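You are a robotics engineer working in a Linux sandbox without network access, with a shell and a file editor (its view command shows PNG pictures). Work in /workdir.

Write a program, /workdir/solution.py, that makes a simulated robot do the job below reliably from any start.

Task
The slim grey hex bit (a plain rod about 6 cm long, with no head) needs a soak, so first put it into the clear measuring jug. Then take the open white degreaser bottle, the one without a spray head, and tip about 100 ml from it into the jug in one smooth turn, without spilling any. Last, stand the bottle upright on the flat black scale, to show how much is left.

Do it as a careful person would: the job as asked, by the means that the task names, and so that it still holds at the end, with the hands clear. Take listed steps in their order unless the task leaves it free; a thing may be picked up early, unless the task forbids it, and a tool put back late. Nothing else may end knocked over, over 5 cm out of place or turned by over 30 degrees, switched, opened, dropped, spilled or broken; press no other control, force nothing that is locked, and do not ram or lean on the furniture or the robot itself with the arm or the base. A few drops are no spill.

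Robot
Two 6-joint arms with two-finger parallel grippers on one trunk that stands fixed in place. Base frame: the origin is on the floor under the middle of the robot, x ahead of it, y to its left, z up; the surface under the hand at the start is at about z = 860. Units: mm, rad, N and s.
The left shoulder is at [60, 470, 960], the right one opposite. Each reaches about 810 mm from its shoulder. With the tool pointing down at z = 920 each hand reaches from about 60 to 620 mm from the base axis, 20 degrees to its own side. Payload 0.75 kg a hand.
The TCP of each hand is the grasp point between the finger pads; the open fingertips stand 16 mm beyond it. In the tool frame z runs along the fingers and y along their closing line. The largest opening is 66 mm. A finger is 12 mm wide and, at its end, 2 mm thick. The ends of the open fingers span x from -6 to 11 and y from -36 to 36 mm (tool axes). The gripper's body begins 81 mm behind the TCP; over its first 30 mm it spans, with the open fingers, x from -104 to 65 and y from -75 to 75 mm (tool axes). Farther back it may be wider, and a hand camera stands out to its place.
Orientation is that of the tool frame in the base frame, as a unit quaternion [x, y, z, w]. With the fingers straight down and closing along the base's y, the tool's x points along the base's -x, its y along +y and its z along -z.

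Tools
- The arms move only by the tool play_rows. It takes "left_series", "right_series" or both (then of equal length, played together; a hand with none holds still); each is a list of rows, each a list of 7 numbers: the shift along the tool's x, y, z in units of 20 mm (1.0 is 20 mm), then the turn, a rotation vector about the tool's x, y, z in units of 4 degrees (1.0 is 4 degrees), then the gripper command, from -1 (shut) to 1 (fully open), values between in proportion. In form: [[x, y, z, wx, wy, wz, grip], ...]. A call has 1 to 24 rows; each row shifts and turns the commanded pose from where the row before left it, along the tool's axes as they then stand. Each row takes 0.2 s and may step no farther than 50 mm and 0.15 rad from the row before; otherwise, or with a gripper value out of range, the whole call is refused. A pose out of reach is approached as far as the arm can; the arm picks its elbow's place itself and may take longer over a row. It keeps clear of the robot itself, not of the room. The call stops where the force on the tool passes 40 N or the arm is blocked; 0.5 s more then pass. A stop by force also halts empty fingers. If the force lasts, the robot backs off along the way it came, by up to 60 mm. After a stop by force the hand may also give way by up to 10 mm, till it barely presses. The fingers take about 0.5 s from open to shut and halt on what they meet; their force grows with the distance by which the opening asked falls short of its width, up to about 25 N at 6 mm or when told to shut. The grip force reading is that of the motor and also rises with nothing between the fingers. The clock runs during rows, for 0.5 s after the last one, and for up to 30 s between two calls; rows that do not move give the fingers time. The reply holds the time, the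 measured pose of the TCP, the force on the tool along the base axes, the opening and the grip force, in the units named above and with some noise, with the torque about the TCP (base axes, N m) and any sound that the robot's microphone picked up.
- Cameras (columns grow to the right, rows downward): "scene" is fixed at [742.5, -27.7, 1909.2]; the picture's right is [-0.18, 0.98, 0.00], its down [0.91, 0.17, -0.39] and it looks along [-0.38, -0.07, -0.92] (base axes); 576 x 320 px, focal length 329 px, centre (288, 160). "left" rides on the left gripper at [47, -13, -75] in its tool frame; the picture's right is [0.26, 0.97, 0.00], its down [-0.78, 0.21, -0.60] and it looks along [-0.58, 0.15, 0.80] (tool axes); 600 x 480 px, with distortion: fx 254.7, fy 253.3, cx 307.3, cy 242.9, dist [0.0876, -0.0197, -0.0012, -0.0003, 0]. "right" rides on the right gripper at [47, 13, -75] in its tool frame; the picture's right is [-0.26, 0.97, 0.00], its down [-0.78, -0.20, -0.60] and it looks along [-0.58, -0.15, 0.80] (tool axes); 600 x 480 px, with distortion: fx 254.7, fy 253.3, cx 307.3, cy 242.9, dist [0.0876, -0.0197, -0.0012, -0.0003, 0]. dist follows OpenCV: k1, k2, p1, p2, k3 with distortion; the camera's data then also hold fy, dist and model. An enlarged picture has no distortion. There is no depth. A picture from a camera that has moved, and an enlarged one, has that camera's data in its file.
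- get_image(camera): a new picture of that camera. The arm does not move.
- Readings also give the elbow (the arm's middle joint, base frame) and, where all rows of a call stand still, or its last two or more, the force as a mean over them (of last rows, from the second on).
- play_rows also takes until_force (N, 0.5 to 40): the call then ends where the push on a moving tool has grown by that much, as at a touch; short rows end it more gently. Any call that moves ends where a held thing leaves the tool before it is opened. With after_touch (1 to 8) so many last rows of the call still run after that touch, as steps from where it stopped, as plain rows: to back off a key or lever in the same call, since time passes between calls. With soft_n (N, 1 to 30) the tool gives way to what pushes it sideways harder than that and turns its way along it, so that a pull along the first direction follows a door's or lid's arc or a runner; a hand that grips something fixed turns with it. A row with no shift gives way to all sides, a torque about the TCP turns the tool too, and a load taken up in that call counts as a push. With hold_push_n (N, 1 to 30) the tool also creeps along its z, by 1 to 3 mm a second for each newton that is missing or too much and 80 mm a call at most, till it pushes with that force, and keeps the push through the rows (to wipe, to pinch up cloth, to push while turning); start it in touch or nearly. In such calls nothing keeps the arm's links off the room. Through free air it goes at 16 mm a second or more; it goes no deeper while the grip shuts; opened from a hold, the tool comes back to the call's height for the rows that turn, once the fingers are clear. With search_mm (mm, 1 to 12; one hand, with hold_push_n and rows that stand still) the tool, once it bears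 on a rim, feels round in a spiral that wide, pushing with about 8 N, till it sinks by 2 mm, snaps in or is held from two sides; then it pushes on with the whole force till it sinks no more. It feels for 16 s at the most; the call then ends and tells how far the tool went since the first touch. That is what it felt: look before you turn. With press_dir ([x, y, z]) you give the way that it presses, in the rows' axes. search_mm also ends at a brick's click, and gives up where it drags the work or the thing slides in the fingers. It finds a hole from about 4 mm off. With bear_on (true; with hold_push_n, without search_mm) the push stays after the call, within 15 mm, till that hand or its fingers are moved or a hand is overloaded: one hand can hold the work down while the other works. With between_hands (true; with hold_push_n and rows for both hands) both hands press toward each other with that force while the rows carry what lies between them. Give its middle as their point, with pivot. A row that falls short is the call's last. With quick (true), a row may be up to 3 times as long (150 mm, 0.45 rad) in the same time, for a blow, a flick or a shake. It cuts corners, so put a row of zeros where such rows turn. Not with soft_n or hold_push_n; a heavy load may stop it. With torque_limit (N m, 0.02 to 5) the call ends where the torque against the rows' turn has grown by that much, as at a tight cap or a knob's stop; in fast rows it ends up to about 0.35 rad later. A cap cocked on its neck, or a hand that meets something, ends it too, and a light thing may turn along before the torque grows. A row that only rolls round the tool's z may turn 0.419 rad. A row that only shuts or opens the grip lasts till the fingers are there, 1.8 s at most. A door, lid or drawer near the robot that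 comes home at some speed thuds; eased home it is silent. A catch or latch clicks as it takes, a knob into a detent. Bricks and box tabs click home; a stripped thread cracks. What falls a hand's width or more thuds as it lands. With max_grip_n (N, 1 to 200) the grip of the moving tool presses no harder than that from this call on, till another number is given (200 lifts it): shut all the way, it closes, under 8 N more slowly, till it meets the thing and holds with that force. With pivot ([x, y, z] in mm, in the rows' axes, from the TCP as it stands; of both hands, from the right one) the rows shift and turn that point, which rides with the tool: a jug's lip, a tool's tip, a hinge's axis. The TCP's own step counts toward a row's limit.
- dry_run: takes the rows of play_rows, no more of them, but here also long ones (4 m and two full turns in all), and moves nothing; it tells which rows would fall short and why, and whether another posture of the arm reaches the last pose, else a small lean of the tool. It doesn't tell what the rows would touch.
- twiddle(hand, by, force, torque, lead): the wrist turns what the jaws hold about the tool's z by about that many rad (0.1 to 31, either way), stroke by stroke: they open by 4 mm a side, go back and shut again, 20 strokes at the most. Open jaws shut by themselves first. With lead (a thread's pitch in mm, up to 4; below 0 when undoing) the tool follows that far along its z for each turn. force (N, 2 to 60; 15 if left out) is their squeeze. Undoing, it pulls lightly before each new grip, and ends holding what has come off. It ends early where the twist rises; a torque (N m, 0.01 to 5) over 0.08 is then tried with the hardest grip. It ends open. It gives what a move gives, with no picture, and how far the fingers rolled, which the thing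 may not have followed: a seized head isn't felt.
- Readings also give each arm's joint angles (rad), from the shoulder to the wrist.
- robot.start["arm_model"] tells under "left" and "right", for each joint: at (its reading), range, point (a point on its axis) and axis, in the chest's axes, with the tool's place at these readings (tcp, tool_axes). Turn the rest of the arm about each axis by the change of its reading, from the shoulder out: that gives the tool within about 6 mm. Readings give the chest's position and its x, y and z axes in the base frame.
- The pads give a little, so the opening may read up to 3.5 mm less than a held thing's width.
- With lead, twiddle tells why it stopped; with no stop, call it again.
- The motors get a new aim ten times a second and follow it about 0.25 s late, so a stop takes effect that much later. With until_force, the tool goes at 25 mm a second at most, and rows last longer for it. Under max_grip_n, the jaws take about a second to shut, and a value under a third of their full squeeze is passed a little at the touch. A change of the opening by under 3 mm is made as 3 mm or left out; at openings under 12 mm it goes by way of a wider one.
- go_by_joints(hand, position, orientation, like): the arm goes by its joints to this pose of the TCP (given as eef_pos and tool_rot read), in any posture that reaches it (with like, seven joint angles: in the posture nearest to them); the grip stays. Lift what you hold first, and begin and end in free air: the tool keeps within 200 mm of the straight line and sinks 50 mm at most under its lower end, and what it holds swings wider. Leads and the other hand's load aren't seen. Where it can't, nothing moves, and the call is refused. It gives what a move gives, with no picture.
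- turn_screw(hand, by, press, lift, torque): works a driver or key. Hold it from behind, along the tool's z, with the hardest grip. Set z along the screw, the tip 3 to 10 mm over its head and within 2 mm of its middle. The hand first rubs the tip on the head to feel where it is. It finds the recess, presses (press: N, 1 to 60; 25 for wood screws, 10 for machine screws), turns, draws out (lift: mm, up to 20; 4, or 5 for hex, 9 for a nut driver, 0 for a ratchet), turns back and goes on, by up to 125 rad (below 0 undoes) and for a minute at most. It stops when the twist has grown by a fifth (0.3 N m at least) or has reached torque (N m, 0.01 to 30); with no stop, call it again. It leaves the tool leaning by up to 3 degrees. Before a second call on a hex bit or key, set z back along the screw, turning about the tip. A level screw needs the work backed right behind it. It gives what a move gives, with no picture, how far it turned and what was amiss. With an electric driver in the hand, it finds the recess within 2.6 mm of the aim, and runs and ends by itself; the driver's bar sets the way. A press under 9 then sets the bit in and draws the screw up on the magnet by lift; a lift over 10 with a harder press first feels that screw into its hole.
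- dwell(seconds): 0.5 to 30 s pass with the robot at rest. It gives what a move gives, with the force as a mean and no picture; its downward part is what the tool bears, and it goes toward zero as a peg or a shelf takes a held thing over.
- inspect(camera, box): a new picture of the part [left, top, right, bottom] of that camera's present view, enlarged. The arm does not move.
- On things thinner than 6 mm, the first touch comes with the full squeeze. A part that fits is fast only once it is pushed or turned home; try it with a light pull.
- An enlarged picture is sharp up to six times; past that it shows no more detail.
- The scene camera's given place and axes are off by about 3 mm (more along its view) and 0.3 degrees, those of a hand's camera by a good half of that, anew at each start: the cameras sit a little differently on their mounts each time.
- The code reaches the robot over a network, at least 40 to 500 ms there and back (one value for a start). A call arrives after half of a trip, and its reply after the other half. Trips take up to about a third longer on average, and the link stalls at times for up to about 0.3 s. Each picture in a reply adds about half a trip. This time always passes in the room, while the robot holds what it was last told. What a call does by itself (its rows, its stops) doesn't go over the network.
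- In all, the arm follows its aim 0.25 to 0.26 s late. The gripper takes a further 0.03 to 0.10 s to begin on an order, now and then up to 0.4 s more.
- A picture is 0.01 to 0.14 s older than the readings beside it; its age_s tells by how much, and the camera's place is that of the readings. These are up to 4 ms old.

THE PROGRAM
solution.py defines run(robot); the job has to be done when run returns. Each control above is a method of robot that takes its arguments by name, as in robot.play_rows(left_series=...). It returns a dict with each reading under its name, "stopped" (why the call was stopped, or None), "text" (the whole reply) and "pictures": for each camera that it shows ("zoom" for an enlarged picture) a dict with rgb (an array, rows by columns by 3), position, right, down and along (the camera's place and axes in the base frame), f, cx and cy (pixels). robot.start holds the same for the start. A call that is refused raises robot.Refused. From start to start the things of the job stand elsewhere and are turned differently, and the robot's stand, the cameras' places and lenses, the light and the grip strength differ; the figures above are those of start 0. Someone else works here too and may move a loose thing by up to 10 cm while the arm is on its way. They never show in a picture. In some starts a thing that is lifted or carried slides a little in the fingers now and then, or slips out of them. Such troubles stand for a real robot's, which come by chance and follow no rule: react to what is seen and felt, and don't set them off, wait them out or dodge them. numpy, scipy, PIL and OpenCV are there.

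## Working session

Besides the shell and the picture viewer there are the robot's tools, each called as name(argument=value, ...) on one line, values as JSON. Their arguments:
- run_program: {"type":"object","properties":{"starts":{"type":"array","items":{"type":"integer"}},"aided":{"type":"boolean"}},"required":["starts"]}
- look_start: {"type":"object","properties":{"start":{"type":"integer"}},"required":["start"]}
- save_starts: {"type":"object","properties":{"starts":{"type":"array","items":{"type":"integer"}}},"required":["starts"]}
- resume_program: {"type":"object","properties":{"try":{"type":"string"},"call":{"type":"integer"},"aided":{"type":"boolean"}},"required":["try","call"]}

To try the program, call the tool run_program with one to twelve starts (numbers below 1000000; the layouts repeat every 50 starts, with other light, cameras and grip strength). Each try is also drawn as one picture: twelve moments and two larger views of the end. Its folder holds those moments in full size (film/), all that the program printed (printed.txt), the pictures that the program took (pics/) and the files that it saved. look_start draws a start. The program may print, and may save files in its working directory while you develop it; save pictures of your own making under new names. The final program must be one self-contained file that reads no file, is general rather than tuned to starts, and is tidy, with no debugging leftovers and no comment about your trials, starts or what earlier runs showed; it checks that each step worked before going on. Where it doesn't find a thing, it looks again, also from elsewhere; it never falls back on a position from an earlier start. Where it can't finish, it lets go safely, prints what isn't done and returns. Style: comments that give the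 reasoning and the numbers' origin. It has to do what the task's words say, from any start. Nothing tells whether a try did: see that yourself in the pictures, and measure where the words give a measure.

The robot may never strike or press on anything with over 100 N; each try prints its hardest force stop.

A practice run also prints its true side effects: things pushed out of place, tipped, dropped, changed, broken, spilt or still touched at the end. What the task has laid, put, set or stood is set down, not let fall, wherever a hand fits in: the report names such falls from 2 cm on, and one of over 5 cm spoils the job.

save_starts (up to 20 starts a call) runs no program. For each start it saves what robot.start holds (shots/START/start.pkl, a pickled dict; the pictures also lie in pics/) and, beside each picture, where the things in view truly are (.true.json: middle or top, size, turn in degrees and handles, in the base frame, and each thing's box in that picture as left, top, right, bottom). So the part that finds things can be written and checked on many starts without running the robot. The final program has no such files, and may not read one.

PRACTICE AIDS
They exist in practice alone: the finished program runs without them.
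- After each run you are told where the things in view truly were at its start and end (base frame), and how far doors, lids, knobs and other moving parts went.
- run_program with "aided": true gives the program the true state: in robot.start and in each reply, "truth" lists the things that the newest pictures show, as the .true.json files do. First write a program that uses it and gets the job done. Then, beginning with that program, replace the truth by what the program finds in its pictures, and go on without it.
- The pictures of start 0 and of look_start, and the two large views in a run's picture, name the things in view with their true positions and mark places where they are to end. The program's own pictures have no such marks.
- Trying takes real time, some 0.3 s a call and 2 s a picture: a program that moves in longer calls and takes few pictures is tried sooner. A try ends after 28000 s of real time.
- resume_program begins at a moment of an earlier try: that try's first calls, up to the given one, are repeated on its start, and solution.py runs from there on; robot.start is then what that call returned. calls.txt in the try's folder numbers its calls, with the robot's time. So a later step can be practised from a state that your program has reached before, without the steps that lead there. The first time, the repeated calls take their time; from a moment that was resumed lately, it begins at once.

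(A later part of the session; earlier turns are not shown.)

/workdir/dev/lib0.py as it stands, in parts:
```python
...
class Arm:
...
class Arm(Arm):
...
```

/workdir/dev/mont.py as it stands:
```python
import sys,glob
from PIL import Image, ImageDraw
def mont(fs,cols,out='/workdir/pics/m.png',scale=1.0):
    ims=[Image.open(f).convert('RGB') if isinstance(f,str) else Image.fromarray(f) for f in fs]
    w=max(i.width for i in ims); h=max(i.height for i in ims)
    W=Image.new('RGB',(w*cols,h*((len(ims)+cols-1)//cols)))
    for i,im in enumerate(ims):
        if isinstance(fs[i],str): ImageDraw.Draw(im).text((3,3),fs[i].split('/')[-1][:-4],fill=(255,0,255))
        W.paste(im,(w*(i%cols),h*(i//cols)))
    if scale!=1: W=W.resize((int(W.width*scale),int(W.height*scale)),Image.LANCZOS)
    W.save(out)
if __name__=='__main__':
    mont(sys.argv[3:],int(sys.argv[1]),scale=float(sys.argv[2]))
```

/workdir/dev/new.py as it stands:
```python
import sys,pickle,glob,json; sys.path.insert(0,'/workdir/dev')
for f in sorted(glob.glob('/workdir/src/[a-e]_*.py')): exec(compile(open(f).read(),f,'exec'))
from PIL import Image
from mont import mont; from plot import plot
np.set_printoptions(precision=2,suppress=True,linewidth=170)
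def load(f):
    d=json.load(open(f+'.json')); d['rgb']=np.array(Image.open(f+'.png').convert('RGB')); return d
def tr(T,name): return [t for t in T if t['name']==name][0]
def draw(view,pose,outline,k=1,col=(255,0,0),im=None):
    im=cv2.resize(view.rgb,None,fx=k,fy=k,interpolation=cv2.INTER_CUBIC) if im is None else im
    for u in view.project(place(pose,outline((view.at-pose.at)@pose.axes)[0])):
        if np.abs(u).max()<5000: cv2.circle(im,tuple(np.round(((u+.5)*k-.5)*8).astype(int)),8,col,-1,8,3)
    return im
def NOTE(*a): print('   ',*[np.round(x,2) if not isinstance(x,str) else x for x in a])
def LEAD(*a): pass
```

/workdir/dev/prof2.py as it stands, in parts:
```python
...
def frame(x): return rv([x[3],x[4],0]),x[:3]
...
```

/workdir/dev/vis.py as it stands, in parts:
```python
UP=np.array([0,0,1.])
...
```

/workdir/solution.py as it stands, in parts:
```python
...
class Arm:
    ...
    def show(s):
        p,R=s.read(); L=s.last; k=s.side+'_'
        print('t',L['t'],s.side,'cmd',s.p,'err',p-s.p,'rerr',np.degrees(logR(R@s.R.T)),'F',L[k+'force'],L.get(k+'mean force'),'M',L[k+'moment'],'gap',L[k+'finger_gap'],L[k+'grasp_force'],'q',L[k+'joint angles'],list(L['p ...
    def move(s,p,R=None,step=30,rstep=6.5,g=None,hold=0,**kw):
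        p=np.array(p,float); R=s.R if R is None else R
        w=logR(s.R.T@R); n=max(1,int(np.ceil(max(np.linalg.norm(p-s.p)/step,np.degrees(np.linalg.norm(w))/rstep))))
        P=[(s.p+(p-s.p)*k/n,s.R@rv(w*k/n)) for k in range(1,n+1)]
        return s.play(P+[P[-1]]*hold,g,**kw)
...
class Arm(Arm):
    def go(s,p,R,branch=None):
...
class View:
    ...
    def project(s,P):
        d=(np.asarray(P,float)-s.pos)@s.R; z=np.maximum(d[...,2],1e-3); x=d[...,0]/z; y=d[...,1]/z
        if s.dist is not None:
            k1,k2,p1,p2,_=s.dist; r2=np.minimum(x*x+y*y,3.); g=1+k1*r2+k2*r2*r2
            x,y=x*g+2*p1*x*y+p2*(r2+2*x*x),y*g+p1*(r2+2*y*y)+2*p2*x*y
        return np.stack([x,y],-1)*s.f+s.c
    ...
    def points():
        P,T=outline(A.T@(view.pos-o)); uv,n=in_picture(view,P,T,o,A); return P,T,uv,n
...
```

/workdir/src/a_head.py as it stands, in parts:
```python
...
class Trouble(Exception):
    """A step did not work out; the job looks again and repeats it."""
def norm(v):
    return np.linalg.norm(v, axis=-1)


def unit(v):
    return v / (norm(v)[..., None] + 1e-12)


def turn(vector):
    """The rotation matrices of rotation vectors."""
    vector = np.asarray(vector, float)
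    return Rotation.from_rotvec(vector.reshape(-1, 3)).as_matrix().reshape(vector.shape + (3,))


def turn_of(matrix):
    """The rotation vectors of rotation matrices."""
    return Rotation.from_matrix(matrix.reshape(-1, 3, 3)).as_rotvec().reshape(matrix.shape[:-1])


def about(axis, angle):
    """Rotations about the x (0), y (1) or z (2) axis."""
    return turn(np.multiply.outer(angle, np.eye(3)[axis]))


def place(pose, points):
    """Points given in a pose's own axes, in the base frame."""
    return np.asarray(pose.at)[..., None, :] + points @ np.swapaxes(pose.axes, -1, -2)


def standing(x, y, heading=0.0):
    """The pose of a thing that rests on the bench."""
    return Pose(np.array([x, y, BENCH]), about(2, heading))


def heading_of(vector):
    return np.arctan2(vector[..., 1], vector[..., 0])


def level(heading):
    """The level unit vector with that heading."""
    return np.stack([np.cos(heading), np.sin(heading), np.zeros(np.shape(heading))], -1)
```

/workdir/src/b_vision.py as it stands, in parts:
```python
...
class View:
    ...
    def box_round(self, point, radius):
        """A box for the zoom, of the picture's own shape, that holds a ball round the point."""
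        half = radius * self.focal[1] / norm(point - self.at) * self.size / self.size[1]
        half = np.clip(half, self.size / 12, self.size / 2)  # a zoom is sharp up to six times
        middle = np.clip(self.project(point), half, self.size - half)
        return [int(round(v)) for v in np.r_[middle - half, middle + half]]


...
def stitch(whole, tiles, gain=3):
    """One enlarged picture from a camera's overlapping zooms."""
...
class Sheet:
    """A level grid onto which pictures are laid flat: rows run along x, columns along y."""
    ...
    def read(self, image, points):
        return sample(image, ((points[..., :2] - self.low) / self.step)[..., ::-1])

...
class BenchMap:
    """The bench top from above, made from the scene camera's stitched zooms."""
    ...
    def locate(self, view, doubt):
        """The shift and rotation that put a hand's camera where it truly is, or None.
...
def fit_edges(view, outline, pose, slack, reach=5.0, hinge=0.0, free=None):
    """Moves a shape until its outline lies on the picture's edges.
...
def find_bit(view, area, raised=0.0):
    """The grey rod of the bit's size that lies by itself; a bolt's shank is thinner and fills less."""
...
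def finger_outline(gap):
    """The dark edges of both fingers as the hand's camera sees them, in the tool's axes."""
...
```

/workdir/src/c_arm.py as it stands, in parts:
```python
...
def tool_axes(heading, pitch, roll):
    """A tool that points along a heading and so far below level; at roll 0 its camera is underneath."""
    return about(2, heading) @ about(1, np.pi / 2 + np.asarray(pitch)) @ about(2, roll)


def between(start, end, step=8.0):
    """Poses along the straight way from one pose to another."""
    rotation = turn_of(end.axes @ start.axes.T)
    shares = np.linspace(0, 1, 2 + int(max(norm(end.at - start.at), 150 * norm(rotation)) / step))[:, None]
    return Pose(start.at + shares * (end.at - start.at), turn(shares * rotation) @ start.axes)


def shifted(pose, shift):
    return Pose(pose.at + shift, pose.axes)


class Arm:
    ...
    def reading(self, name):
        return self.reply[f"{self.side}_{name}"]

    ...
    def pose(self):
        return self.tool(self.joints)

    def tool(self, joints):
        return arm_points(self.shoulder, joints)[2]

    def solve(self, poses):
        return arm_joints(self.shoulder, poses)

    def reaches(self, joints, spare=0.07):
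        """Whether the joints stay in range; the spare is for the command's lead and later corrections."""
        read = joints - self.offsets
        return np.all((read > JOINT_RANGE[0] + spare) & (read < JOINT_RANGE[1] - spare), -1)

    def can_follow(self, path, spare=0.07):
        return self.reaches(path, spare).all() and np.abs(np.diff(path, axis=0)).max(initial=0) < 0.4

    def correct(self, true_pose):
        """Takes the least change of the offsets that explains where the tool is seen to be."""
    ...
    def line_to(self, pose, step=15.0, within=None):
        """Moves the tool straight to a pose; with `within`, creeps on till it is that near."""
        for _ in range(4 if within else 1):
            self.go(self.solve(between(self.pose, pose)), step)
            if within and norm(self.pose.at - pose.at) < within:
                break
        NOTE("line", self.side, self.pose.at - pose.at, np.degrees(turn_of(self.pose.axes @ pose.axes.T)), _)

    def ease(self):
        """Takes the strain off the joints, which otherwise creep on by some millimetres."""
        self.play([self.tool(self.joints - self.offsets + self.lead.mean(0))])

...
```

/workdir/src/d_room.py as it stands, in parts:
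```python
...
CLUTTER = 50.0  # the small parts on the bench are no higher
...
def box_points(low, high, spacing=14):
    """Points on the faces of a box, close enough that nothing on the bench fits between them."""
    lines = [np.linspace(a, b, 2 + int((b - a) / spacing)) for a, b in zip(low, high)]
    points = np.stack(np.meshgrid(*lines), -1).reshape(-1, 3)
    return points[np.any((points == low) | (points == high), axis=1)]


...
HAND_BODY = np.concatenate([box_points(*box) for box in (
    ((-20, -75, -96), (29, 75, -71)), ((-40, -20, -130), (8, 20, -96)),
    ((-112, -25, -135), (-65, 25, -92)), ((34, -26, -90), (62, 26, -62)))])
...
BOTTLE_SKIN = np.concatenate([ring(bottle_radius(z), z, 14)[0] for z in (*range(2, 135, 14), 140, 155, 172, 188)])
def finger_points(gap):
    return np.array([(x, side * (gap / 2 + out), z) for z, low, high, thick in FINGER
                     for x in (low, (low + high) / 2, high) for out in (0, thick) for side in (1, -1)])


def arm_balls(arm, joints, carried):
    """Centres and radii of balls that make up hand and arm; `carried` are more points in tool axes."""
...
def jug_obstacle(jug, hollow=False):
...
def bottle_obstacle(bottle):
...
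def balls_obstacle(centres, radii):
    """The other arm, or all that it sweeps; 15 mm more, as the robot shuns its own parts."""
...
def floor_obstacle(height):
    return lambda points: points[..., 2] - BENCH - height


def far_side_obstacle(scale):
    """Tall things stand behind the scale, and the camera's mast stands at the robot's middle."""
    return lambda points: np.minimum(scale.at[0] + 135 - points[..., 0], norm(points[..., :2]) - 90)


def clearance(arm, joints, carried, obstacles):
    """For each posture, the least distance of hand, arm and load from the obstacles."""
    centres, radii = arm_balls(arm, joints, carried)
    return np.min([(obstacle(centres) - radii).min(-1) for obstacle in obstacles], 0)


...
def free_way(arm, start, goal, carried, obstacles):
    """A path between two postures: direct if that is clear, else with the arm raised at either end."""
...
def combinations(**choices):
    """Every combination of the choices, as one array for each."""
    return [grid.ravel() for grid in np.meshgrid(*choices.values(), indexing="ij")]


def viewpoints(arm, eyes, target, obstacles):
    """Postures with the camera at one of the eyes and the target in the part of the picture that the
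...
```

```bash
cd /workdir/src; cat >> d_room.py <<'EOF'
# ------------------------------------------------------------------------ ways to hold and move

BIT_OPENING = 28.0  # 8 mm to spare on each side of the bit, and narrow enough for the jug
Grip = namedtuple("Grip", "arm path held")  # the path ends at the thing; held is its pose in tool axes


def relative(pose, frame):
    return Pose((pose.at - frame.at) @ frame.axes, frame.axes.T @ pose.axes)


def tool_for(poses, held):
    """The tool poses that bring a held thing to the given poses."""
    axes = poses.axes @ held.axes.T
    return Pose(poses.at - axes @ held.at, axes)


def bit_points(held):
    return place(held, box_points((-BIT_LENGTH / 2, -6, 0), (BIT_LENGTH / 2, 6, BIT_THICKNESS)))


def bit_grips(arm, bit, obstacles):
    """Grips across the bit with the fingertips on the bench, as (merit, grip). The tool may lean
    along the bit, for reach and to keep its wide rail away from the jug and the bottle."""
    flip, swing, pitch, roll, cant, along = combinations(
        flip=(0, np.pi), swing=np.radians([0, -12, 12, -24, 24]), pitch=np.radians([90, 75, 62, 48]),
        roll=(0, np.pi), cant=np.radians([0, -12, 12]), along=(-18, 0, 18))
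    heading = heading_of(bit.axes[:, 0]) + flip
    axes = turn(level(heading) * cant[:, None]) @ tool_axes(heading + swing, pitch, roll)
    fingers = finger_points(BIT_OPENING)
    at = bit.at + along[:, None] * level(heading) - axes @ [3, 0, 11]  # the middle of the pads' ends
    at[:, 2] = BENCH - (axes[:, 2] @ fingers.T).min(1)
    backs = np.linspace(70, 0, 8)[:, None]
    paths = arm.solve(Pose(at[:, None] - backs * axes[:, None, :, 2], axes[:, None].repeat(len(backs), 1)))
    under_body = at[:, 2] - BENCH + (axes[:, 2] @ HAND_BODY.T).min(1)
    grips = []
    for k in np.flatnonzero(arm.reaches(paths, 0.1).all(1) & (under_body > 10)):
        gap = clearance(arm, paths[k, ::2][::-1], fingers, obstacles).min()
        gap = min(gap, clearance(arm, paths[k, -1], fingers, obstacles))
        # Leaning, and gripping the near end, lets the bit hang deepest in the jug.
        hang = np.cos(pitch[k]) * (BIT_LENGTH / 2 - along[k])
        merit = min(gap, 25) + min(under_body[k], 25) / 3 + hang / 8 - 20 * abs(swing[k]) - 35 * abs(cant[k])
        if gap > 6 and arm.can_follow(paths[k]):
            lying = Pose(bit.at, about(2, heading[k] + swing[k]))  # the pads turn it into line with them
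            grips.append((merit, Grip(arm, paths[k], relative(lying, Pose(at[k], axes[k])))))
    return grips


def way_into_jug(arm, carried, jug, obstacles):
    """A path from over the jug straight down into it, as deep as the hand fits; or None."""
    swing, pitch, aside, ahead = combinations(swing=np.radians(np.arange(-180, 180, 20)), pitch=np.radians([90, 80, 68]),
                                              aside=(0, -12, 12), ahead=(0, 12))
    radial = heading_of(jug.at - arm.shoulder)
    axes = turn(level(radial + np.pi / 2) * (pitch - np.pi / 2)[:, None]) @ tool_axes(radial + swing, np.pi / 2, 0)
    middle = jug.at + aside[:, None] * axes[..., 0] * [1, 1, 0] + ahead[:, None] * level(radial)
    lowest = (axes[:, 2] @ carried.T).min(1)
    obstacles = obstacles + [jug_obstacle(jug, hollow=True)]
    for depth in (52, 38, 22, 5):
        heights = np.linspace(JUG_HEIGHT + 25 - lowest, JUG_HEIGHT - depth, 14).T[..., None]
        paths = arm.solve(Pose(middle[:, None] + heights * UP, axes[:, None].repeat(14, 1)))
        usable = np.flatnonzero(arm.reaches(paths, 0.1).all(1))
        if len(usable):
            gaps = clearance(arm, paths[usable][:, [4, 7, 10, 13]], carried, obstacles).min(1)
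            best = np.argmax(np.minimum(gaps, 16) - 2 * np.abs(swing[usable]))
            if gaps[best] > 11 and arm.can_follow(paths[usable[best]]):
                return paths[usable[best]]
    return None


# The bottle is 70 mm wide and the jaws open 66, so it is taken by the neck, from the side and with
# the camera on top. The pads go between the ring (172 mm up) and the lip (188 mm), so that they
# lie flat and stay dry. A pose of the held bottle has its x along the tool's heading.
NECK_GRIP_HEIGHT = 179.3
NECK_IN_TOOL = np.array([2.3, 0.0, 7.0])  # the pads' middle, near enough the tips to clear the ring
CARRY_HEIGHT = CLUTTER + 15
# The heading is given as a swing from the line to the shoulder. Its sign cannot change while the
# bottle is held: at no swing a joint would have to pass its stop.
SWINGS = np.radians([25, 18, 35, 48, 62])


def neck_hold(pitch):
    axes = tool_axes(0.0, pitch, np.pi)
    return relative(Pose(np.zeros(3), np.eye(3)), Pose(NECK_GRIP_HEIGHT * UP - axes @ NECK_IN_TOOL, axes))


def upright(arm, feet, swings):
    return Pose(feet, about(2, heading_of(feet - arm.shoulder) + swings))


def bottle_load(held):
    return np.r_[finger_points(2 * NECK_RADIUS), place(held, BOTTLE_SKIN)]


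def neck_path(arm, foot, swing, held, back=75):
    """The straight way of the open hand to the neck of a bottle that stands there."""
    end = tool_for(upright(arm, foot, swing), held)
    return arm.solve(between(shifted(end, -back * end.axes[:, 2] + 0.15 * back * UP), end))


def standing_paths(arm, foot, sign, held, obstacles):
    """The swings at which the hand can take the bottle from there or leave it there, with their paths."""
    options = []
    for swing in sign * SWINGS:
        path = neck_path(arm, foot, swing, held)
        lifted = arm.solve(tool_for(upright(arm, foot * [1, 1, 0] + (BENCH + CARRY_HEIGHT) * UP, swing), held))
        if arm.can_follow(path) and arm.reaches(lifted):
            options.append((clearance(arm, path, finger_points(FULL_GAP), obstacles).min(), swing, path))
    return [(swing, path) for gap, swing, path in sorted(options, key=lambda o: -min(o[0], 25)) if gap > 10]


def carry_path(arm, held, start, end, obstacles):
    """A path for the upright bottle between two (foot, swing) states: straight if that is clear,
    else with the least detour, and only as the last resort up over the jug."""
    (a, swing_a), (b, swing_b) = start, end
    across = np.cross(UP, unit(b - a))
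    routes = [[a, a + share * (b - a) + side * across, b]
              for side in (0, 50, -50, 100, -100, 160, -160, 230, -230) for share in (0.5, 0.2, 0.8)]
    high = (BENCH + JUG_HEIGHT + 35) * UP
    routes.append([a, a * [1, 1, 0] + high, b * [1, 1, 0] + high, b])
    for route in routes:
        feet = np.concatenate([np.linspace(p, q, 2 + int(norm(q - p) / 12)) for p, q in zip(route, route[1:])])
        path = arm.solve(tool_for(upright(arm, feet, np.linspace(swing_a, swing_b, len(feet))), held))
        if arm.can_follow(path, 0.05):
            gaps = clearance(arm, path, bottle_load(held), obstacles)
            if gaps.min() > min(18, gaps[0] - 3, gaps[-1] - 3):
                return path
    return None


# Pouring: the bottle starts upright beside the jug and turns about the tool's heading, so that its
# weight bears on the pads' faces and cannot twist it between them.
Pour = namedtuple("Pour", "jug heading side")
OVER_JUG = np.radians(52)  # from this tilt on the mouth is over the jug
STEEPEST = np.radians(112)


def pouring(pour, tilts):
    """The bottle's poses at these tilts. The mouth ends 15 mm short of the jug's middle, as the
    stream carries on, and so high that the gripper's rail, then on end, just clears the rim."""
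    tilts = np.asarray(tilts, float)[..., None]
    toward = level(pour.heading + pour.side * np.pi / 2)
    early = np.clip(1 - tilts / OVER_JUG, 0, 1)
    mouth = (pour.jug.at + toward * (-15 - 110 * early) +
             UP * np.interp(tilts, [0, OVER_JUG, np.pi / 2], [BOTTLE_HEIGHT + CARRY_HEIGHT, 235, 218]))
    axes = turn(np.cross(UP, toward) * tilts) @ about(2, pour.heading)
    return Pose(mouth - BOTTLE_HEIGHT * axes[..., 2], axes)


def pour_start(arm, pour):
    """The (foot, swing) state in which a pour begins and ends."""
    foot = pouring(pour, 0.0).at
    return foot, pour.heading - heading_of(foot - arm.shoulder)


def pours(arm, sign, held, jug, obstacles):
    """The pours that the arm can make with this hold, each with its whole path, the best first."""
    options = []
    for swing, side in itertools.product(sign * np.radians([20, 30, 42, 55, 70]), (1, -1)):
        pour = Pour(jug, heading_of(jug.at - arm.shoulder) + swing, side)
        path = arm.solve(tool_for(pouring(pour, np.linspace(0, STEEPEST, 30)), held))
        if arm.can_follow(path, 0.09) and pour_start(arm, pour)[1] * sign > 0:
            gap = clearance(arm, path, bottle_load(held), obstacles).min()
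            if gap > 10:
                options.append((min(gap, 20) - norm(pour_start(arm, pour)[0] - arm.pose.at) / 40, pour, path))
    return [option[1:] for option in sorted(options, key=lambda option: -option[0])]


EOF
cat > /workdir/dev/t.py <<'EOF'
exec(open('dev/new.py').read())
class R: pass
for s in range(20):
    r=R(); r.start=pickle.load(open(f'shots/{s}/start.pkl','rb')); T=sum((json.load(open(f'shots/{s}/pics/000_{c}.true.json'))['things'] for c in('scene','left','right')),[])
    bit=standing(*tr(T,'long hex bit')['centre'][:2]); jug=standing(*tr(T,'jug')['top'][:2],np.radians(tr(T,'jug')['yaw'])); bot=standing(*tr(T,'degreaser bottle')['centre'][:2]); pan=np.array(tr(T,'kitchen scale pan')['top']); scale=standing(pan[0]-18,pan[1])
    t0=time.time(); out=f'{s:2d} '
    for side in('left','right'):
        a=Arm(r,side); base=[far_side_obstacle(scale)]
        G=sorted(bit_grips(a,bit,base+[jug_obstacle(jug),bottle_obstacle(bot)]),key=lambda g:-g[0]); out+=f'| {side[0]} n{len(G):3d} '
        if G:
            m,g=G[0]; P=a.tool(g.path[-1]); w=way_into_jug(a,np.r_[finger_points(22),bit_points(g.held)],jug,base+[bottle_obstacle(bot)])
            out+='m%2.0f p%2.0f %s d%s '%(m,np.degrees(np.arcsin(-P.axes[2,2])),'top' if P.axes[2,0]>0 else 'bel',None if w is None else int(1005-a.tool(w[-1]).at[2]))
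        for pitch in (0,.2):
          held=neck_hold(pitch)
          for sign in(1,-1):
            ob=base+[jug_obstacle(jug)]
            out+='%d%d%d '%(len(standing_paths(a,bot.at,sign,held,ob)),len(pours(a,sign,held,jug,ob)),len(standing_paths(a,pan,sign,held,ob)))
    print(out,'%.1fs'%(time.time()-t0))
EOF
cd /workdir; python3 dev/t.py
```

```text
 0 | l n225 m36 p62 bel d38 303 003 201 103 | r n400 m36 p48 bel dNone 500 500 500 500  1.3s
 1 | l n 91 m36 p62 top d38 200 003 200 003 | r n 96 m36 p48 bel dNone 500 400 500 400  1.2s
 2 | l n 34 m21 p57 bel d38 101 304 101 204 | r n 19 m21 p57 bel dNone 502 402 502 402  1.4s
 3 | l n181 m35 p62 bel d38 205 205 203 205 | r n 56 m32 p62 bel dNone 500 300 500 300  1.5s
 4 | l n 46 m28 p47 bel d38 100 003 000 003 | r n 50 m28 p47 bel dNone 500 500 500 500  1.0s
 5 | l n112 m32 p62 bel d38 101 104 101 104 | r n120 m36 p62 bel dNone 502 402 502 402  1.4s
 6 | l n261 m36 p48 bel d37 002 002 001 001 | r n261 m36 p48 bel dNone 500 500 500 500  1.1s
 7 | l n  4 m18 p57 bel d4 000 002 000 002 | r n349 m36 p48 bel d21 504 502 504 502  1.3s
 8 | l n102 m35 p62 bel d38 100 004 100 004 | r n265 m36 p62 bel dNone 502 402 502 402  1.4s
 9 | l n265 m36 p62 bel d38 200 004 300 004 | r n284 m36 p62 bel dNone 500 400 500 500  1.3s
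10 | l n198 m35 p62 bel d38 304 204 304 404 | r n312 m36 p62 bel dNone 502 502 502 502  1.5s
11 | l n221 m35 p62 bel d38 001 004 001 004 | r n540 m36 p62 bel dNone 502 502 502 502  1.4s
12 | l n226 m36 p62 bel d38 203 103 203 303 | r n311 m36 p48 bel dNone 500 400 500 400  1.3s
13 | l n134 m25 p48 bel d37 301 104 301 104 | r n144 m25 p48 bel dNone 500 500 500 500  1.4s
14 | l n 17 m24 p57 bel d38 100 002 100 002 | r n368 m36 p48 bel d21 504 503 504 503  1.4s
15 | l n219 m35 p62 bel d38 201 104 101 104 | r n516 m36 p62 bel dNone 502 502 502 502  1.5s
16 | l n207 m36 p62 bel d38 203 103 203 303 | r n310 m36 p48 bel dNone 500 400 500 500  1.4s
17 | l n289 m36 p62 bel d38 404 204 404 204 | r n264 m36 p62 bel dNone 500 500 500 500  1.4s
18 | l n139 m36 p62 bel d38 200 003 200 003 | r n273 m36 p48 bel dNone 500 500 500 500  1.2s
19 | l n  0 001 003 001 003 | r n 20 m21 p60 bel d22 500 500 500 500  1.1s
```

```bash
cd /workdir; cat > dev/t2.py <<'EOF'
exec(open('dev/new.py').read())
class R: pass
r=R(); r.start=pickle.load(open(f'shots/1/start.pkl','rb')); a=Arm(r,'right'); jug=standing(352,129,np.radians(-35)); held=neck_hold(0)
for sw in(-20,30):
  for side in (1,-1):
    pour=Pour(jug,heading_of(jug.at-a.shoulder)+np.radians(sw),side); path=a.solve(tool_for(pouring(pour,np.linspace(0,STEEPEST,9)),held))
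    print(sw,side,clearance(a,path,bottle_load(held),[jug_obstacle(jug)]),a.reaches(path)*1); print(path[[0,4,8]])
EOF
python3 dev/t2.py
```

```text
-20 1 [ 0.    0.    0.    0.    2.54 18.96 18.09 18.59 22.52] [1 1 1 1 1 1 1 1 1]
[[ 1.01  0.34  1.64 -2.59  0.48 -0.5 ]
 [ 1.22  0.47  1.49 -2.23  0.59 -1.79]
 [ 1.22  0.47  1.5  -2.25  0.6  -2.75]]
-20 -1 [19.7  15.72  7.58  5.23  9.92 18.96 18.09 18.59 22.52] [1 1 1 1 1 1 1 1 1]
[[ 1.47  0.76  0.93 -1.71  0.71 -1.39]
 [ 1.31  0.54  1.37 -2.07  0.63  0.  ]
 [ 1.31  0.55  1.37 -2.09  0.64  1.  ]]
30 1 [31.7  25.68 17.91 11.28 13.87 18.96 18.09 18.59 22.52] [0 1 1 1 1 1 1 1 1]
[[ 0.75  1.12  0.23  1.4   0.91  1.85]
 [ 0.87  0.63  1.21  1.84  0.8   0.21]
 [ 0.87  0.64  1.21  1.85  0.81 -0.78]]
30 -1 [31.7  25.68 17.91 11.28 13.87 18.96 18.09 18.59 22.52] [1 1 1 1 1 1 1 1 0]
[[1.13 0.32 1.68 2.2  0.65 0.82]
 [0.95 0.52 1.41 1.96 0.77 2.03]
 [0.95 0.52 1.42 1.98 0.77 2.98]]
```

```bash
cd /workdir; python3 - <<'EOF'
s=open('src/d_room.py').read()
s=s.replace('''OVER_JUG = np.radians(52)  # from this tilt on the mouth is over the jug
STEEPEST = np.radians(112)
''','''STEEPEST = np.radians(108)
# Tilts in degrees, and the mouth's distance from the jug's axis and its height at each. The flank
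# keeps 2 cm from the rim. The mouth ends short of the middle, as the stream carries on, and so high
# that the gripper's rail, then on end, just clears the rim.
POUR_WAY = np.array([(0, 128, BOTTLE_HEIGHT + CARRY_HEIGHT), (30, 78, 252), (45, 42, 249), (56, 18, 243),
                     (70, 15, 230), (90, 15, 220)]).T
''')
a=s.index('    """The bottle\'s poses at these tilts.'); b=s.index('    axes = turn(np.cross(UP, toward)')
s=s[:a]+'''    """The bottle's poses at these tilts."""
    tilts = np.asarray(tilts, float)[..., None]
    toward = level(pour.heading + pour.side * np.pi / 2)
    short, height = (np.interp(np.degrees(tilts), POUR_WAY[0], column) for column in POUR_WAY[1:])
    mouth = pour.jug.at - short * toward + height * UP
'''+s[b:]
open('src/d_room.py','w').write(s)
EOF
python3 dev/t2.py | grep -v '^ \|^\['; python3 dev/t.py
```

```text
-20 1 [ 0.    0.3   4.07  4.68  8.06 20.43 19.06 18.09 20.87] [1 1 1 1 1 1 1 1 1]
-20 -1 [22.64 24.86 25.09 20.45 17.95 20.43 19.06 18.09 20.87] [1 1 1 1 1 1 1 1 1]
30 1 [32.88 35.95 35.36 28.9  23.76 20.43 19.06 18.09 20.87] [0 1 1 1 1 1 1 1 1]
30 -1 [34.69 35.95 35.36 28.9  23.76 20.43 19.06 18.09 20.87] [1 1 1 1 1 1 1 1 1]
 0 | l n225 m36 p62 bel d38 373 033 261 123 | r n400 m36 p48 bel dNone 500 510 500 500  1.4s
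 1 | l n 91 m36 p62 top d38 240 083 240 073 | r n 96 m36 p48 bel dNone 530 400 510 400  1.4s
 2 | l n 34 m21 p57 bel d38 161 334 161 224 | r n 19 m21 p57 bel dNone 512 412 502 402  1.4s
 3 | l n181 m35 p62 bel d38 255 285 253 265 | r n 56 m32 p62 bel dNone 510 310 500 300  1.5s
 4 | l n 46 m28 p47 bel d38 160 033 050 013 | r n 50 m28 p47 bel dNone 500 510 500 500  1.2s
 5 | l n112 m32 p62 bel d38 131 174 131 164 | r n120 m36 p62 bel dNone 532 402 512 402  1.5s
 6 | l n261 m36 p48 bel d37 062 042 051 021 | r n261 m36 p48 bel dNone 500 500 500 500  1.1s
 7 | l n  4 m18 p57 bel d4 010 022 010 002 | r n349 m36 p48 bel d21 524 532 504 532  1.4s
 8 | l n102 m35 p62 bel d38 130 074 110 064 | r n265 m36 p62 bel dNone 532 422 532 422  1.5s
 9 | l n265 m36 p62 bel d38 250 034 350 004 | r n284 m36 p62 bel dNone 500 410 500 500  1.3s
10 | l n198 m35 p62 bel d38 364 264 364 454 | r n312 m36 p62 bel dNone 502 502 502 502  1.5s
11 | l n221 m35 p62 bel d38 031 074 031 064 | r n540 m36 p62 bel dNone 522 522 512 502  1.5s
12 | l n226 m36 p62 bel d38 253 133 253 323 | r n311 m36 p48 bel dNone 500 410 500 400  1.2s
13 | l n134 m25 p48 bel d37 351 184 351 174 | r n144 m25 p48 bel dNone 510 510 500 500  1.3s
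14 | l n 17 m24 p57 bel d38 110 052 100 052 | r n368 m36 p48 bel d21 544 533 544 523  1.4s
15 | l n219 m35 p62 bel d38 221 174 111 174 | r n516 m36 p62 bel dNone 542 502 512 502  1.4s
16 | l n207 m36 p62 bel d38 233 143 243 333 | r n310 m36 p48 bel dNone 500 410 500 500  1.3s
17 | l n289 m36 p62 bel d38 464 274 454 264 | r n264 m36 p62 bel dNone 510 500 500 500  1.3s
18 | l n139 m36 p62 bel d38 240 013 230 003 | r n273 m36 p48 bel dNone 500 530 500 510  1.2s
19 | l n  0 031 053 021 053 | r n 20 m21 p60 bel d22 530 520 530 510  1.1s
```

```bash
cd /workdir/src; cat > e_job.py <<'EOF'
# -------------------------------------------------------------------------------------- the job

FINDERS = {"bit": find_bit, "jug": find_jug, "bottle": find_bottle, "scale": find_scale}
WORK_AREA = (180, -520), (800, 480)  # where a hand could take or leave a thing


def area_round(pose, half):
    return pose.at[:2] - half, pose.at[:2] + half


def free_of_fingers(view, arm):
    """1 where the fingers do not cover a hand camera's picture."""
    free, fingers = np.ones(view.rgb.shape[:2], np.float32), finger_points(arm.gap)
    for side in (1, -1):
        pixels = view.project(place(arm.pose, fingers[(fingers[:, 1] * side > 0) & (fingers[:, 2] > -45)]))
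        cv2.fillConvexPoly(free, cv2.convexHull(np.clip(pixels, -9000, 9000).astype(np.int32)), 0)
    return free


class Job:
    def __init__(self, robot):
        self.robot = robot
        self.arms = [Arm(robot, "left"), Arm(robot, "right")]
        self.scene = View(robot.start["pictures"]["scene"])
        self.map = None
        self.things = {}  # where each thing last stood
        self.grip = None  # the grip on what a hand holds now
        self.holding = None  # and that thing's name
        self.bit_is_in = False

    # ---- looking

    def other(self, arm):
        return self.arms[1 - self.arms.index(arm)]

    def zoom(self, camera, box):
        return self.robot.inspect(camera=camera, box=box)["pictures"]["zoom"]

    def scene_zoom(self, point, radius):
        return View(self.zoom("scene", self.scene.box_round(point, radius)))

    def hand_zoom(self, arm, view, point, radius):
        return arm.view(self.zoom(arm.side, view.box_round(point, radius)))

    def look(self, arm):
        """A picture from a hand, which also corrects where the hand is believed to be."""
        picture = self.robot.get_image(camera=arm.side)["pictures"][arm.side]
        view = arm.view(picture)
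        found = self.map.locate(view, 0.5 if arm.located else 1.0)
        NOTE("look", arm.side, *((found[0], np.degrees(turn_of(found[1]))) if found else ("NOT LOCATED",)))
        if found is not None:
            shift, rotation = found
            pose = arm.pose
            arm.correct(Pose(view.at + shift + rotation @ (pose.at - view.at), rotation @ pose.axes))
            arm.located = True
        return arm.view(picture)

    def survey(self):
        """With the arms out of the way, maps the bench and finds the things."""
        for arm in self.arms:
            self.park(arm)
        whole = View(self.robot.get_image(camera="scene")["pictures"]["scene"])
        wanted, size = whole.project(Sheet(*WORK_AREA, 30).points()), whole.size // 3 + [10, 6]
        corners = itertools.product(*(np.linspace(0, end, 3).astype(int) for end in whole.size - size))
        overview = stitch(whole, [View(self.zoom("scene", [*map(int, corner), *map(int, corner + size)]))
                                  for corner in corners
                                  if np.all((wanted > corner) & (wanted < corner + size), -1).sum() > 5])
        self.map = BenchMap(overview)
        missing = self.find_all(overview, [name for name in FINDERS if name != "bit" or not self.bit_is_in])
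        for arm, heading in itertools.product(self.arms, (0.75, 1.15, 0.4)):
            if missing:
                missing = self.find_all(self.look_from_above(arm, heading), missing)
                self.park(arm)
        if missing:
            raise Trouble("could not find the " + " or the ".join(missing))

    def find_all(self, view, names):
        """Notes the named things that the view shows, and returns the other names."""
        found = {name: FINDERS[name](view, WORK_AREA) for name in names}
        self.things.update({name: pose for name, pose in found.items() if pose is not None})
        return [name for name, pose in found.items() if pose is None]

    def look_from_above(self, arm, heading):
        """A look at the bench from above everything on it, turned inward by the heading."""
        self.travel(arm, np.array([-np.sign(arm.shoulder[1]) * heading, 0.0, 1.15, 0.0, 1.75, 0.0]), blind=True)
        return self.look(arm)

    def calibrate(self, arm):
        """Before a hand goes near anything: where it truly is, and where its fingers are in its picture."""
        for heading in (0.8, 1.1, 0.55):
            if arm.located:
                return
            view = self.look_from_above(arm, heading)
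            fits = [fit_edges(view, lambda eye: finger_outline(arm.gap), shifted(arm.pose, arm.pose.axes @ [x, y, 0]),
                              (2, 2, 2, 0, 0, 0), reach=2) for x, y in itertools.product((0, -2, 2), repeat=2)]
            fingers, share = max(fits, key=lambda fit: fit[1])
            NOTE("mount", (fingers.at - arm.pose.at) @ fingers.axes, share)
            if share > 0.6:
                arm.mount = arm.mount - (fingers.at - arm.pose.at) @ fingers.axes
                arm.correct(fingers)
        if not arm.located:
            raise Trouble(f"the {arm.side} hand's camera does not recognise the bench")

    def still_there(self, name, view):
        """Whether the view shows the thing; it is trouble if it shows it in a new place."""
        known = self.things[name]
        seen = FINDERS[name](view, area_round(known, 250 if name == "scale" else 170))
        if seen is None:
            return False
        turned = abs(turn_of(seen.axes @ known.axes.T)[2])
        turned = {"bottle": 0, "jug": turned}.get(name, min(turned, np.pi - turned))
        if norm(seen.at - known.at) > 10 or turned > 0.25:
            self.things[name] = seen
            raise Trouble(f"the {name} is no longer where it was")
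        return True

    def confirm(self, name, hand_view=None):
        """Just before a hand closes in on a thing: it has to be seen, and its tall neighbours unmoved."""
        def from_above(thing):
            return self.still_there(thing, self.scene_zoom(self.things[thing].at + 70 * UP, 200))

        for neighbour in {"jug", "bottle"} - {name, self.holding}:
            from_above(neighbour)
        if not (hand_view and self.still_there(name, hand_view) or from_above(name)):
            raise Trouble(f"the {name} is not to be seen")

    # ---- moving

    def obstacles(self, arm, but=(), floor=None):
        """All that an arm has to avoid, leaving out the named things and the one in hand."""
        other = self.other(arm)
        found = [balls_obstacle(*arm_balls(other, other.joints, finger_points(FULL_GAP)))]
        for name, shape in (("jug", jug_obstacle), ("bottle", bottle_obstacle), ("scale", far_side_obstacle)):
            if name in self.things and name not in but and name != self.holding:
                found.append(shape(self.things[name]))
        if self.holding == "bottle" and self.grip.arm is other:
            found.append(balls_obstacle(place(other.pose, bottle_load(self.grip.held)), 5))
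        return found if floor is None else found + [floor_obstacle(floor)]

    def travel(self, arm, goal, blind=False):
        """A free move. Blind, it stays over all that can stand in the work area."""
        if np.abs(goal - arm.joints).max() < 0.15 and goal is PARKED:
            return
        carried = finger_points(arm.gap)
        if self.holding == "bit" and self.grip.arm is arm:
            carried = np.r_[carried, bit_points(self.grip.held)]
        obstacles = self.obstacles(arm, floor=BOTTLE_HEIGHT if blind and not arm.located else CLUTTER - 30)
        path = free_way(arm, arm.joints, goal, carried, obstacles)
        if path is None:
            raise Trouble(f"the {arm.side} arm finds no free way")
        arm.go(path, 30)

    def park(self, arm):
        self.travel(arm, PARKED, blind=True)

    # ---- the bit

    def put_bit_in_jug(self):
        if self.holding is None:
            self.take_bit()
        arm = self.grip.arm
        carried = np.r_[finger_points(20), bit_points(self.grip.held)]
        path = way_into_jug(arm, carried, self.things["jug"], self.obstacles(arm, but=["jug"]))
        if path is None:
            raise Trouble("the hand does not reach into the jug")
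        over, inside = arm.tool(path[0]), arm.tool(path[-1])
        self.travel(arm, path[0])
        self.confirm("jug", self.look(arm))
        arm.line_to(over, within=3)
        self.check_bit_held(arm)
        arm.line_to(inside, step=10)
        self.check_bit_held(arm)
        arm.grip(22)
        self.holding = None
        arm.line_to(over)
        arm.grip(FULL_GAP)
        self.bit_is_in = self.bit_shows_in_jug(arm)
        if not self.bit_is_in:
            raise Trouble("the bit is not to be seen in the jug")
        self.park(arm)

    def take_bit(self):
        bit, jug = self.things["bit"], self.things["jug"]
        options = sorted((option for arm in self.arms for option in sorted(
            bit_grips(arm, bit, self.obstacles(arm)), key=lambda option: -option[0])[:6]), key=lambda option: -option[0])
        for _, grip in options:
            carried = np.r_[finger_points(20), bit_points(grip.held)]
            if way_into_jug(grip.arm, carried, jug, self.obstacles(grip.arm, but=["jug"])) is not None:
                break
        else:
            raise Trouble("no hand can bring the bit to the jug")
        arm = grip.arm
        over, down = arm.tool(grip.path[0]), arm.tool(grip.path[-1])
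        NOTE("bit grip", arm.side, _, down.axes[:, 2], down.axes[:, 0])
        self.calibrate(arm)
        self.travel(arm, grip.path[0])
        self.confirm("bit", self.look(arm))
        arm.grip(BIT_OPENING)
        arm.line_to(over, within=3)
        arm.line_to(shifted(down, 12 * UP), step=12, within=1.5)
        # The joints are soft: aiming 2 mm into the bench just rests the fingertips on it.
        arm.line_to(shifted(down, -2 * UP), step=4)
        arm.grip(0, max_grip_n=200)
        NOTE("bit gap", arm.gap, arm.pose.at - down.at, arm.reading("force"))
        self.grip, self.holding = grip, "bit"
        arm.line_to(shifted(down, 12 * UP))
        arm.line_to(over)
        self.check_bit_held(arm)

    def check_bit_held(self, arm):
        if not 6 < arm.gap < 15:  # 11.5 mm over the corners, less what the pads give
            self.holding = None
            raise Trouble("the bit is not in the fingers")

    def bit_shows_in_jug(self, arm):
        jug = self.things["jug"]
        view = self.look(arm)
        for v in (self.hand_zoom(arm, view, jug.at, 70), self.scene_zoom(jug.at, 70)):
            find_bit(v, area_round(jug, 75), JUG_FLOOR)
        return True

    # ---- the bottle

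    def neck_grips(self, foot):
        """For each arm and way of holding: (arm, sign of the swing, hold, the ways to the neck)."""
        for pitch, arm, sign in itertools.product((0.0, 0.2), self.arms, (1, -1)):
            held = neck_hold(pitch)
            paths = standing_paths(arm, foot, sign, held, self.obstacles(arm, but=["bottle"]))
            if paths:
                yield arm, sign, held, paths

    def measure_bottle(self, arm, guess):
        """The bottle's pose, tilt included, as the hand's own camera sees it; or None."""
        view = self.look(arm)
        close = self.hand_zoom(arm, view, guess.at + 150 * guess.axes[:, 2], 55)
        bottle, share = guess, 0.0
        for picture, reach in ((view, 6), (close, 2.5)):
            bottle, share = fit_edges(picture, bottle_outline, bottle, (5, 5, 5, 0.05, 0.05, 0), reach,
                                      hinge=FLANGE_HEIGHT, free=free_of_fingers(picture, arm))
        NOTE("bottle fit", bottle.at + 179 * bottle.axes[:, 2] - guess.at - 179 * guess.axes[:, 2], np.degrees(bottle.axes[:2, 2]), share)
        return bottle if share > 0.45 else None

    def take_bottle(self, arm, held, swing, path):
        self.calibrate(arm)
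        self.travel(arm, path[0])
        self.confirm("bottle", self.look(arm))
        bottle = upright(arm, self.things["bottle"].at, swing)
        # Each look from nearer corrects the last; the pads have only 1.5 mm to spare up and down.
        for back, within in ((45, 3), (20, 1.5), (0, 1.0)):
            end = tool_for(bottle, held)
            arm.line_to(shifted(end, -back * end.axes[:, 2]), step=10, within=within)
            arm.ease()
            seen = self.measure_bottle(arm, bottle)
            if seen is None or seen.axes[2, 2] < np.cos(0.1):
                raise Trouble("the bottle does not stand where the hand expects it")
            bottle = shifted(bottle, seen.at - bottle.at + NECK_GRIP_HEIGHT * (seen.axes[:, 2] - UP))
        for _ in range(3):
            miss = tool_for(bottle, held).at - arm.pose.at
            NOTE("neck miss", miss)
            if abs(miss[2]) < 0.9 and norm(miss) < 2.2:
                break
            arm.line_to(tool_for(bottle, held), within=0.8)
            arm.ease()
        arm.grip(NECK_RADIUS * 2 + 12)
        arm.grip(0, max_grip_n=200)
        NOTE("neck gap", arm.gap, arm.reading("grasp_force"))
        self.grip, self.holding = Grip(arm, path, held), "bottle"
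        self.swing = swing
        self.move_bottle(bottle.at + 12 * UP)
        self.check_bottle_held()
        self.move_bottle(bottle.at * [1, 1, 0] + (BENCH + CARRY_HEIGHT) * UP)

    def held_pose(self):
        tool = self.grip.arm.pose
        return Pose(tool.at + tool.axes @ self.grip.held.at, tool.axes @ self.grip.held.axes)

    def move_bottle(self, foot, step=10, within=None):
        arm = self.grip.arm
        arm.line_to(tool_for(upright(arm, foot, self.swing), self.grip.held), step, within)

    def check_bottle_held(self):
        """Sees how the bottle hangs in the fingers now."""
        arm = self.grip.arm
        if not 22 < arm.gap < 30:
            self.holding = None
            raise Trouble("the bottle's neck is not in the fingers")
        before = relative(self.held_pose(), arm.pose)
        view = self.look(arm)
        seen = self.measure_bottle(arm, self.held_pose())
        if seen is not None:
            self.grip = self.grip._replace(held=relative(seen, arm.pose))

    def carry(self, foot, swing):
        arm = self.grip.arm
        path = carry_path(arm, self.grip.held, (self.held_pose().at, self.swing), (foot, swing), self.obstacles(arm))
        if path is None:
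            raise Trouble("there is no way to carry the bottle")
        arm.go(path, 14)
        self.swing = swing

    def set_down(self, foot):
        """Stands the bottle on the surface right under it, and draws the hand back."""
        arm = self.grip.arm
        self.move_bottle(foot + 10 * UP, within=2.5)
        # The soft joints turn the last 3 mm into a light push; the foot is down before the jaws open.
        self.move_bottle(foot - 3 * UP, step=3)
        NOTE("down", self.held_pose().at - foot, arm.reading("force"))
        arm.ease()
        arm.grip(NECK_RADIUS * 2 + 8)
        arm.grip(FULL_GAP)
        self.things["bottle"], self.holding = Pose(foot, np.eye(3)), None
        arm.line_to(shifted(arm.pose, -75 * arm.pose.axes[:, 2] + 15 * UP))
        return self.measure_bottle(arm, self.things["bottle"])

    def pan(self):
        scale = self.things["scale"]
        return scale.at + PAN_AHEAD * scale.axes[:, 0] * np.sign(scale.axes[0, 0]) + SCALE_TOP * UP

    def carry_to_stand(self, foot):
        arm = self.grip.arm
        for swing, _ in standing_paths(arm, foot, np.sign(self.swing), self.grip.held, self.obstacles(arm)):
            return self.carry(foot * [1, 1, 0] + (BENCH + CARRY_HEIGHT) * UP, swing)
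        raise Trouble("the hand cannot stand the bottle there")


EOF
cat > /workdir/dev/dbg.py <<'EOF'
import pickle
np.set_printoptions(precision=2,suppress=True,linewidth=200)
LOG=open('log.txt','w')
def NOTE(*a): print(*[np.round(x,2) if not isinstance(x,str) else x for x in a],file=LOG,flush=True)
def LEAD(arm,heading,short): NOTE('   lead',arm.side,'t',arm.reply['t'],heading.astype(int),(short*1000).round(),(arm.lead*1000).round().ravel())
def thing(r,name):
    for t in r.get('truth',[]):
        if t['name']==name: return t
def KEEP(name,obj): pickle.dump(obj,open(name+'.pkl','wb'))
def dump(v): return dict(v.__dict__)
EOF
cat > /workdir/dev/x1.py <<'EOF'
def run(robot):
    job=Job(robot); job.survey(); job.put_bit_in_jug()
    pan=job.pan(); B=job.things['bottle']
    G=list(job.neck_grips(B.at)); good=[g for g in G if standing_paths(g[0],pan,g[1],g[2],job.obstacles(g[0],but=['bottle']))]
    arm,sign,held,paths=(good or G)[0]; job.calibrate(arm); F=[]
    for off,h in((0,120),(22,110),(-22,110),(40,130)):
        top=B.at+188*UP; d=level(heading_of(B.at-arm.shoulder)+np.pi/2)
        vp=viewpoints(arm,np.array([top+h*UP+off*d]),top,job.obstacles(arm))
        NOTE('vp',off,h,len(vp))
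        if vp:
            job.travel(arm,vp[0][1]); v=job.look(arm); arm.line_to(arm.tool(vp[0][1]),within=2); v=job.look(arm); F.append((dump(v),dump(job.hand_zoom(arm,v,top,24))))
    KEEP('fill',dict(views=F,bottle=tuple(B)))
    if good:
        job.take_bottle(arm,held,*paths[0]); job.carry_to_stand(pan); job.check_bottle_held(); job.confirm('scale'); job.set_down(pan); job.park(arm); job.scene_zoom(pan-[100,0,0],50)
EOF
cat > /workdir/dev/mk.sh <<'EOF'
#!/bin/bash
cd /workdir; cat src/[a-e]_*.py dev/dbg.py "$@" > solution.py; python3 -m py_compile solution.py
EOF
chmod +x /workdir/dev/mk.sh; /workdir/dev/mk.sh dev/x1.py
```

```text
(no output)
```

run_program(starts=[0,8])

```text
start 0: the program crashed; ended at 0 s after 0 calls; force stops 0; side effects: none; picture: runs/014_start0/film.png
truly, at the start (base frame, mm): long hex bit middle [356.0, -50.0, 865.0], turned -90.0 degrees; jug top [368.0, 158.0, 864.0], turned 102.0 degrees; degreaser bottle middle [476.0, -136.0, 954.0], turned -154.0 degrees; measuring jug middle [365.0, 172.0, 932.0], turned 102.0 degrees; kitchen scale pan top [638.0, 50.0, 878.0], turned -90.0 degrees; paint brush middle [555.0, -560.0, 868.0], turned -86.0 degrees; grease tin middle [585.0, -360.0, 871.0], turned -90.0 degrees; rag drawer middle [441.0, -510.0, 734.0], slid to 0.0 (shut 0.0, open 340.0)
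truly, at the end (base frame, mm): long hex bit middle [356.0, -50.0, 865.0], turned -90.0 degrees; jug top [368.0, 158.0, 864.0], turned 102.0 degrees; degreaser bottle middle [476.0, -136.0, 954.0], turned -154.0 degrees; measuring jug middle [365.0, 172.0, 932.0], turned 102.0 degrees; kitchen scale pan top [638.0, 50.0, 878.0], turned -90.0 degrees; paint brush middle [555.0, -560.0, 868.0], turned -86.0 degrees; grease tin middle [585.0, -360.0, 871.0], turned -90.0 degrees; rag drawer middle [441.0, -510.0, 734.0], slid to 0.0 (shut 0.0, open 340.0)
truly, parts that move: rag drawer slides from 0 (shut) to 340 (open) mm: 0 at the start, 0 to 0 on the way, 0 at the end
Traceback (most recent call last):
  File "solution.py", line 1412, in run
    job=Job(robot); job.survey(); job.put_bit_in_jug()
                    ~~~~~~~~~~^^
  File "solution.py", line 1136, in survey
    self.park(arm)
    ~~~~~~~~~^^^^^
  File "solution.py", line 1229, in park
    self.travel(arm, PARKED, blind=True)
    ~~~~~~~~~~~^^^^^^^^^^^^^^^^^^^^^^^^^
  File "solution.py", line 1226, in travel
    arm.go(path, 30)
    ~~~~~~^^^^^^^^^^
  File "solution.py", line 742, in go
    if self.follow(path, step, rows):
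       ~~~~~~~~~~~^^^^^^^^^^^^^^^^^^
  File "solution.py", line 715, in follow
    raise Trouble(f"the way is out of the {self.side} arm's reach")
<run_path>.Trouble: the way is out of the left arm's reach

start 8: the program crashed; ended at 133 s after 98 calls; force stops 0; side effects: degreaser is still touched; degreaser does not stay where it was left; picture: runs/014_start8/film.png
truly, at the start (base frame, mm): long hex bit middle [306.0, -50.0, 865.0], turned -90.0 degrees; jug top [333.0, 92.0, 864.0], turned 157.0 degrees; degreaser bottle middle [311.0, -188.0, 954.0], turned 49.0 degrees; measuring jug middle [320.0, 98.0, 932.0], turned 157.0 degrees; kitchen scale pan top [588.0, 50.0, 878.0], turned -90.0 degrees; stem bolt middle [549.0, 433.0, 905.0], turned to 0.0 degrees (shut -720.0, open 760.0); paint brush middle [505.0, -560.0, 868.0], turned -86.0 degrees; handlebar stem middle [536.0, 494.0, 880.0], turned -78.0 degrees; brake lever middle [488.0, 323.0, 868.0], turned -165.0 degrees; grease tin middle [535.0, -360.0, 871.0], turned -90.0 degrees; brake lever arm middle [474.0, 257.0, 867.0], turned to -0.0 degrees (shut 0.0, open 32.0); sponge middle [300.0, 800.0, 876.0]; spare crank arm middle [621.0, 464.0, 870.0], turned -96.0 degrees; crank bolt middle [629.0, 545.0, 880.0], turned to 0.0 degrees (shut -720.0, open 760.0); spare seat post middle [588.0, -654.0, 874.0], turned -90.0 degrees; sanding block middle [550.0, -240.0, 875.0], turned 0.0 degrees
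truly, at the end (base frame, mm): long hex bit middle [329.0, 100.0, 869.0], turned -144.0 degrees; jug top [333.0, 92.0, 864.0], turned 157.0 degrees; degreaser bottle middle [586.0, 49.0, 1003.0], turned 47.0 degrees; measuring jug middle [320.0, 98.0, 932.0], turned 157.0 degrees; kitchen scale middle [570.0, 50.0, 869.0], turned -90.0 degrees; kitchen scale tare button middle [484.0, -5.0, 879.0], slid to -0.0 (shut 0.0, open 2.0); cleaning brush middle [545.0, -140.0, 877.0], turned -5.0 degrees; oil can middle [790.0, 70.0, 953.0], turned 70.0 degrees; degreaser bottle cap middle [700.0, -100.0, 868.0], turned -90.0 degrees; rack clamp bolt middle [608.0, 267.0, 879.0], turned to 0.0 degrees (shut -720.0, open 760.0); rear bike lamp middle [719.0, 270.0, 904.0], turned -90.0 degrees; rack clamp middle [599.0, 283.0, 867.0], turned -60.0 degrees; brake lever arm middle [474.0, 257.0, 867.0], turned to -0.0 degrees (shut 0.0, open 32.0); bolt middle [675.0, -200.0, 869.0], turned -30.0 degrees; spray bottle trigger middle [907.0, 174.0, 1085.0], turned to -0.0 degrees (shut 0.0, open 20.0); gauge needle middle [853.0, -70.0, 895.0], turned to 44.9 degrees (shut 0.0, open 270.0)
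truly, parts that move: stem bolt turns from -720 (shut) to 760 (open) degrees: 0 at the start, 0 to 0 on the way, 0 at the end; brake lever arm turns from 0 (shut) to 32 (open) degrees: -0 at the start, -0 to -0 on the way, -0 at the end; crank bolt turns from -720 (shut) to 760 (open) degrees: 0 at the start, 0 to 0 on the way, 0 at the end; brake lever screw turns from -720 (shut) to 760 (open) degrees: 0 at the start, 0 to 0 on the way, 0 at the end; kitchen scale tare button slides from 0 (shut) to 2 (open) mm: -0 at the start, -0 to -0 on the way, -0 at the end; rack clamp bolt turns from -720 (shut) to 760 (open) degrees: 0 at the start, 0 to 0 on the way, 0 at the end; tube drawer slides from 0 (shut) to 340 (open) mm: 0 at the start, 0 to 0 on the way, 0 at the end; rear lamp button slides from 0 (shut) to 2 (open) mm: -0 at the start, -0 to -0 on the way, -0 at the end
Traceback (most recent call last):
  File "solution.py", line 1424, in run
    job.take_bottle(arm,held,*paths[0]); job.carry_to_stand(pan); job.check_bottle_held(); job.confirm('scale'); job.set_down(pan); job.park(arm); job.scene_zoom(pan-[100,0,0],50)
                                                                                           ~~~~~~~~~~~^^^^^^^^^
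  File "solution.py", line 1200, in confirm
    raise Trouble(f"the {name} is not to be seen")
<run_path>.Trouble: the scale is not to be seen
```

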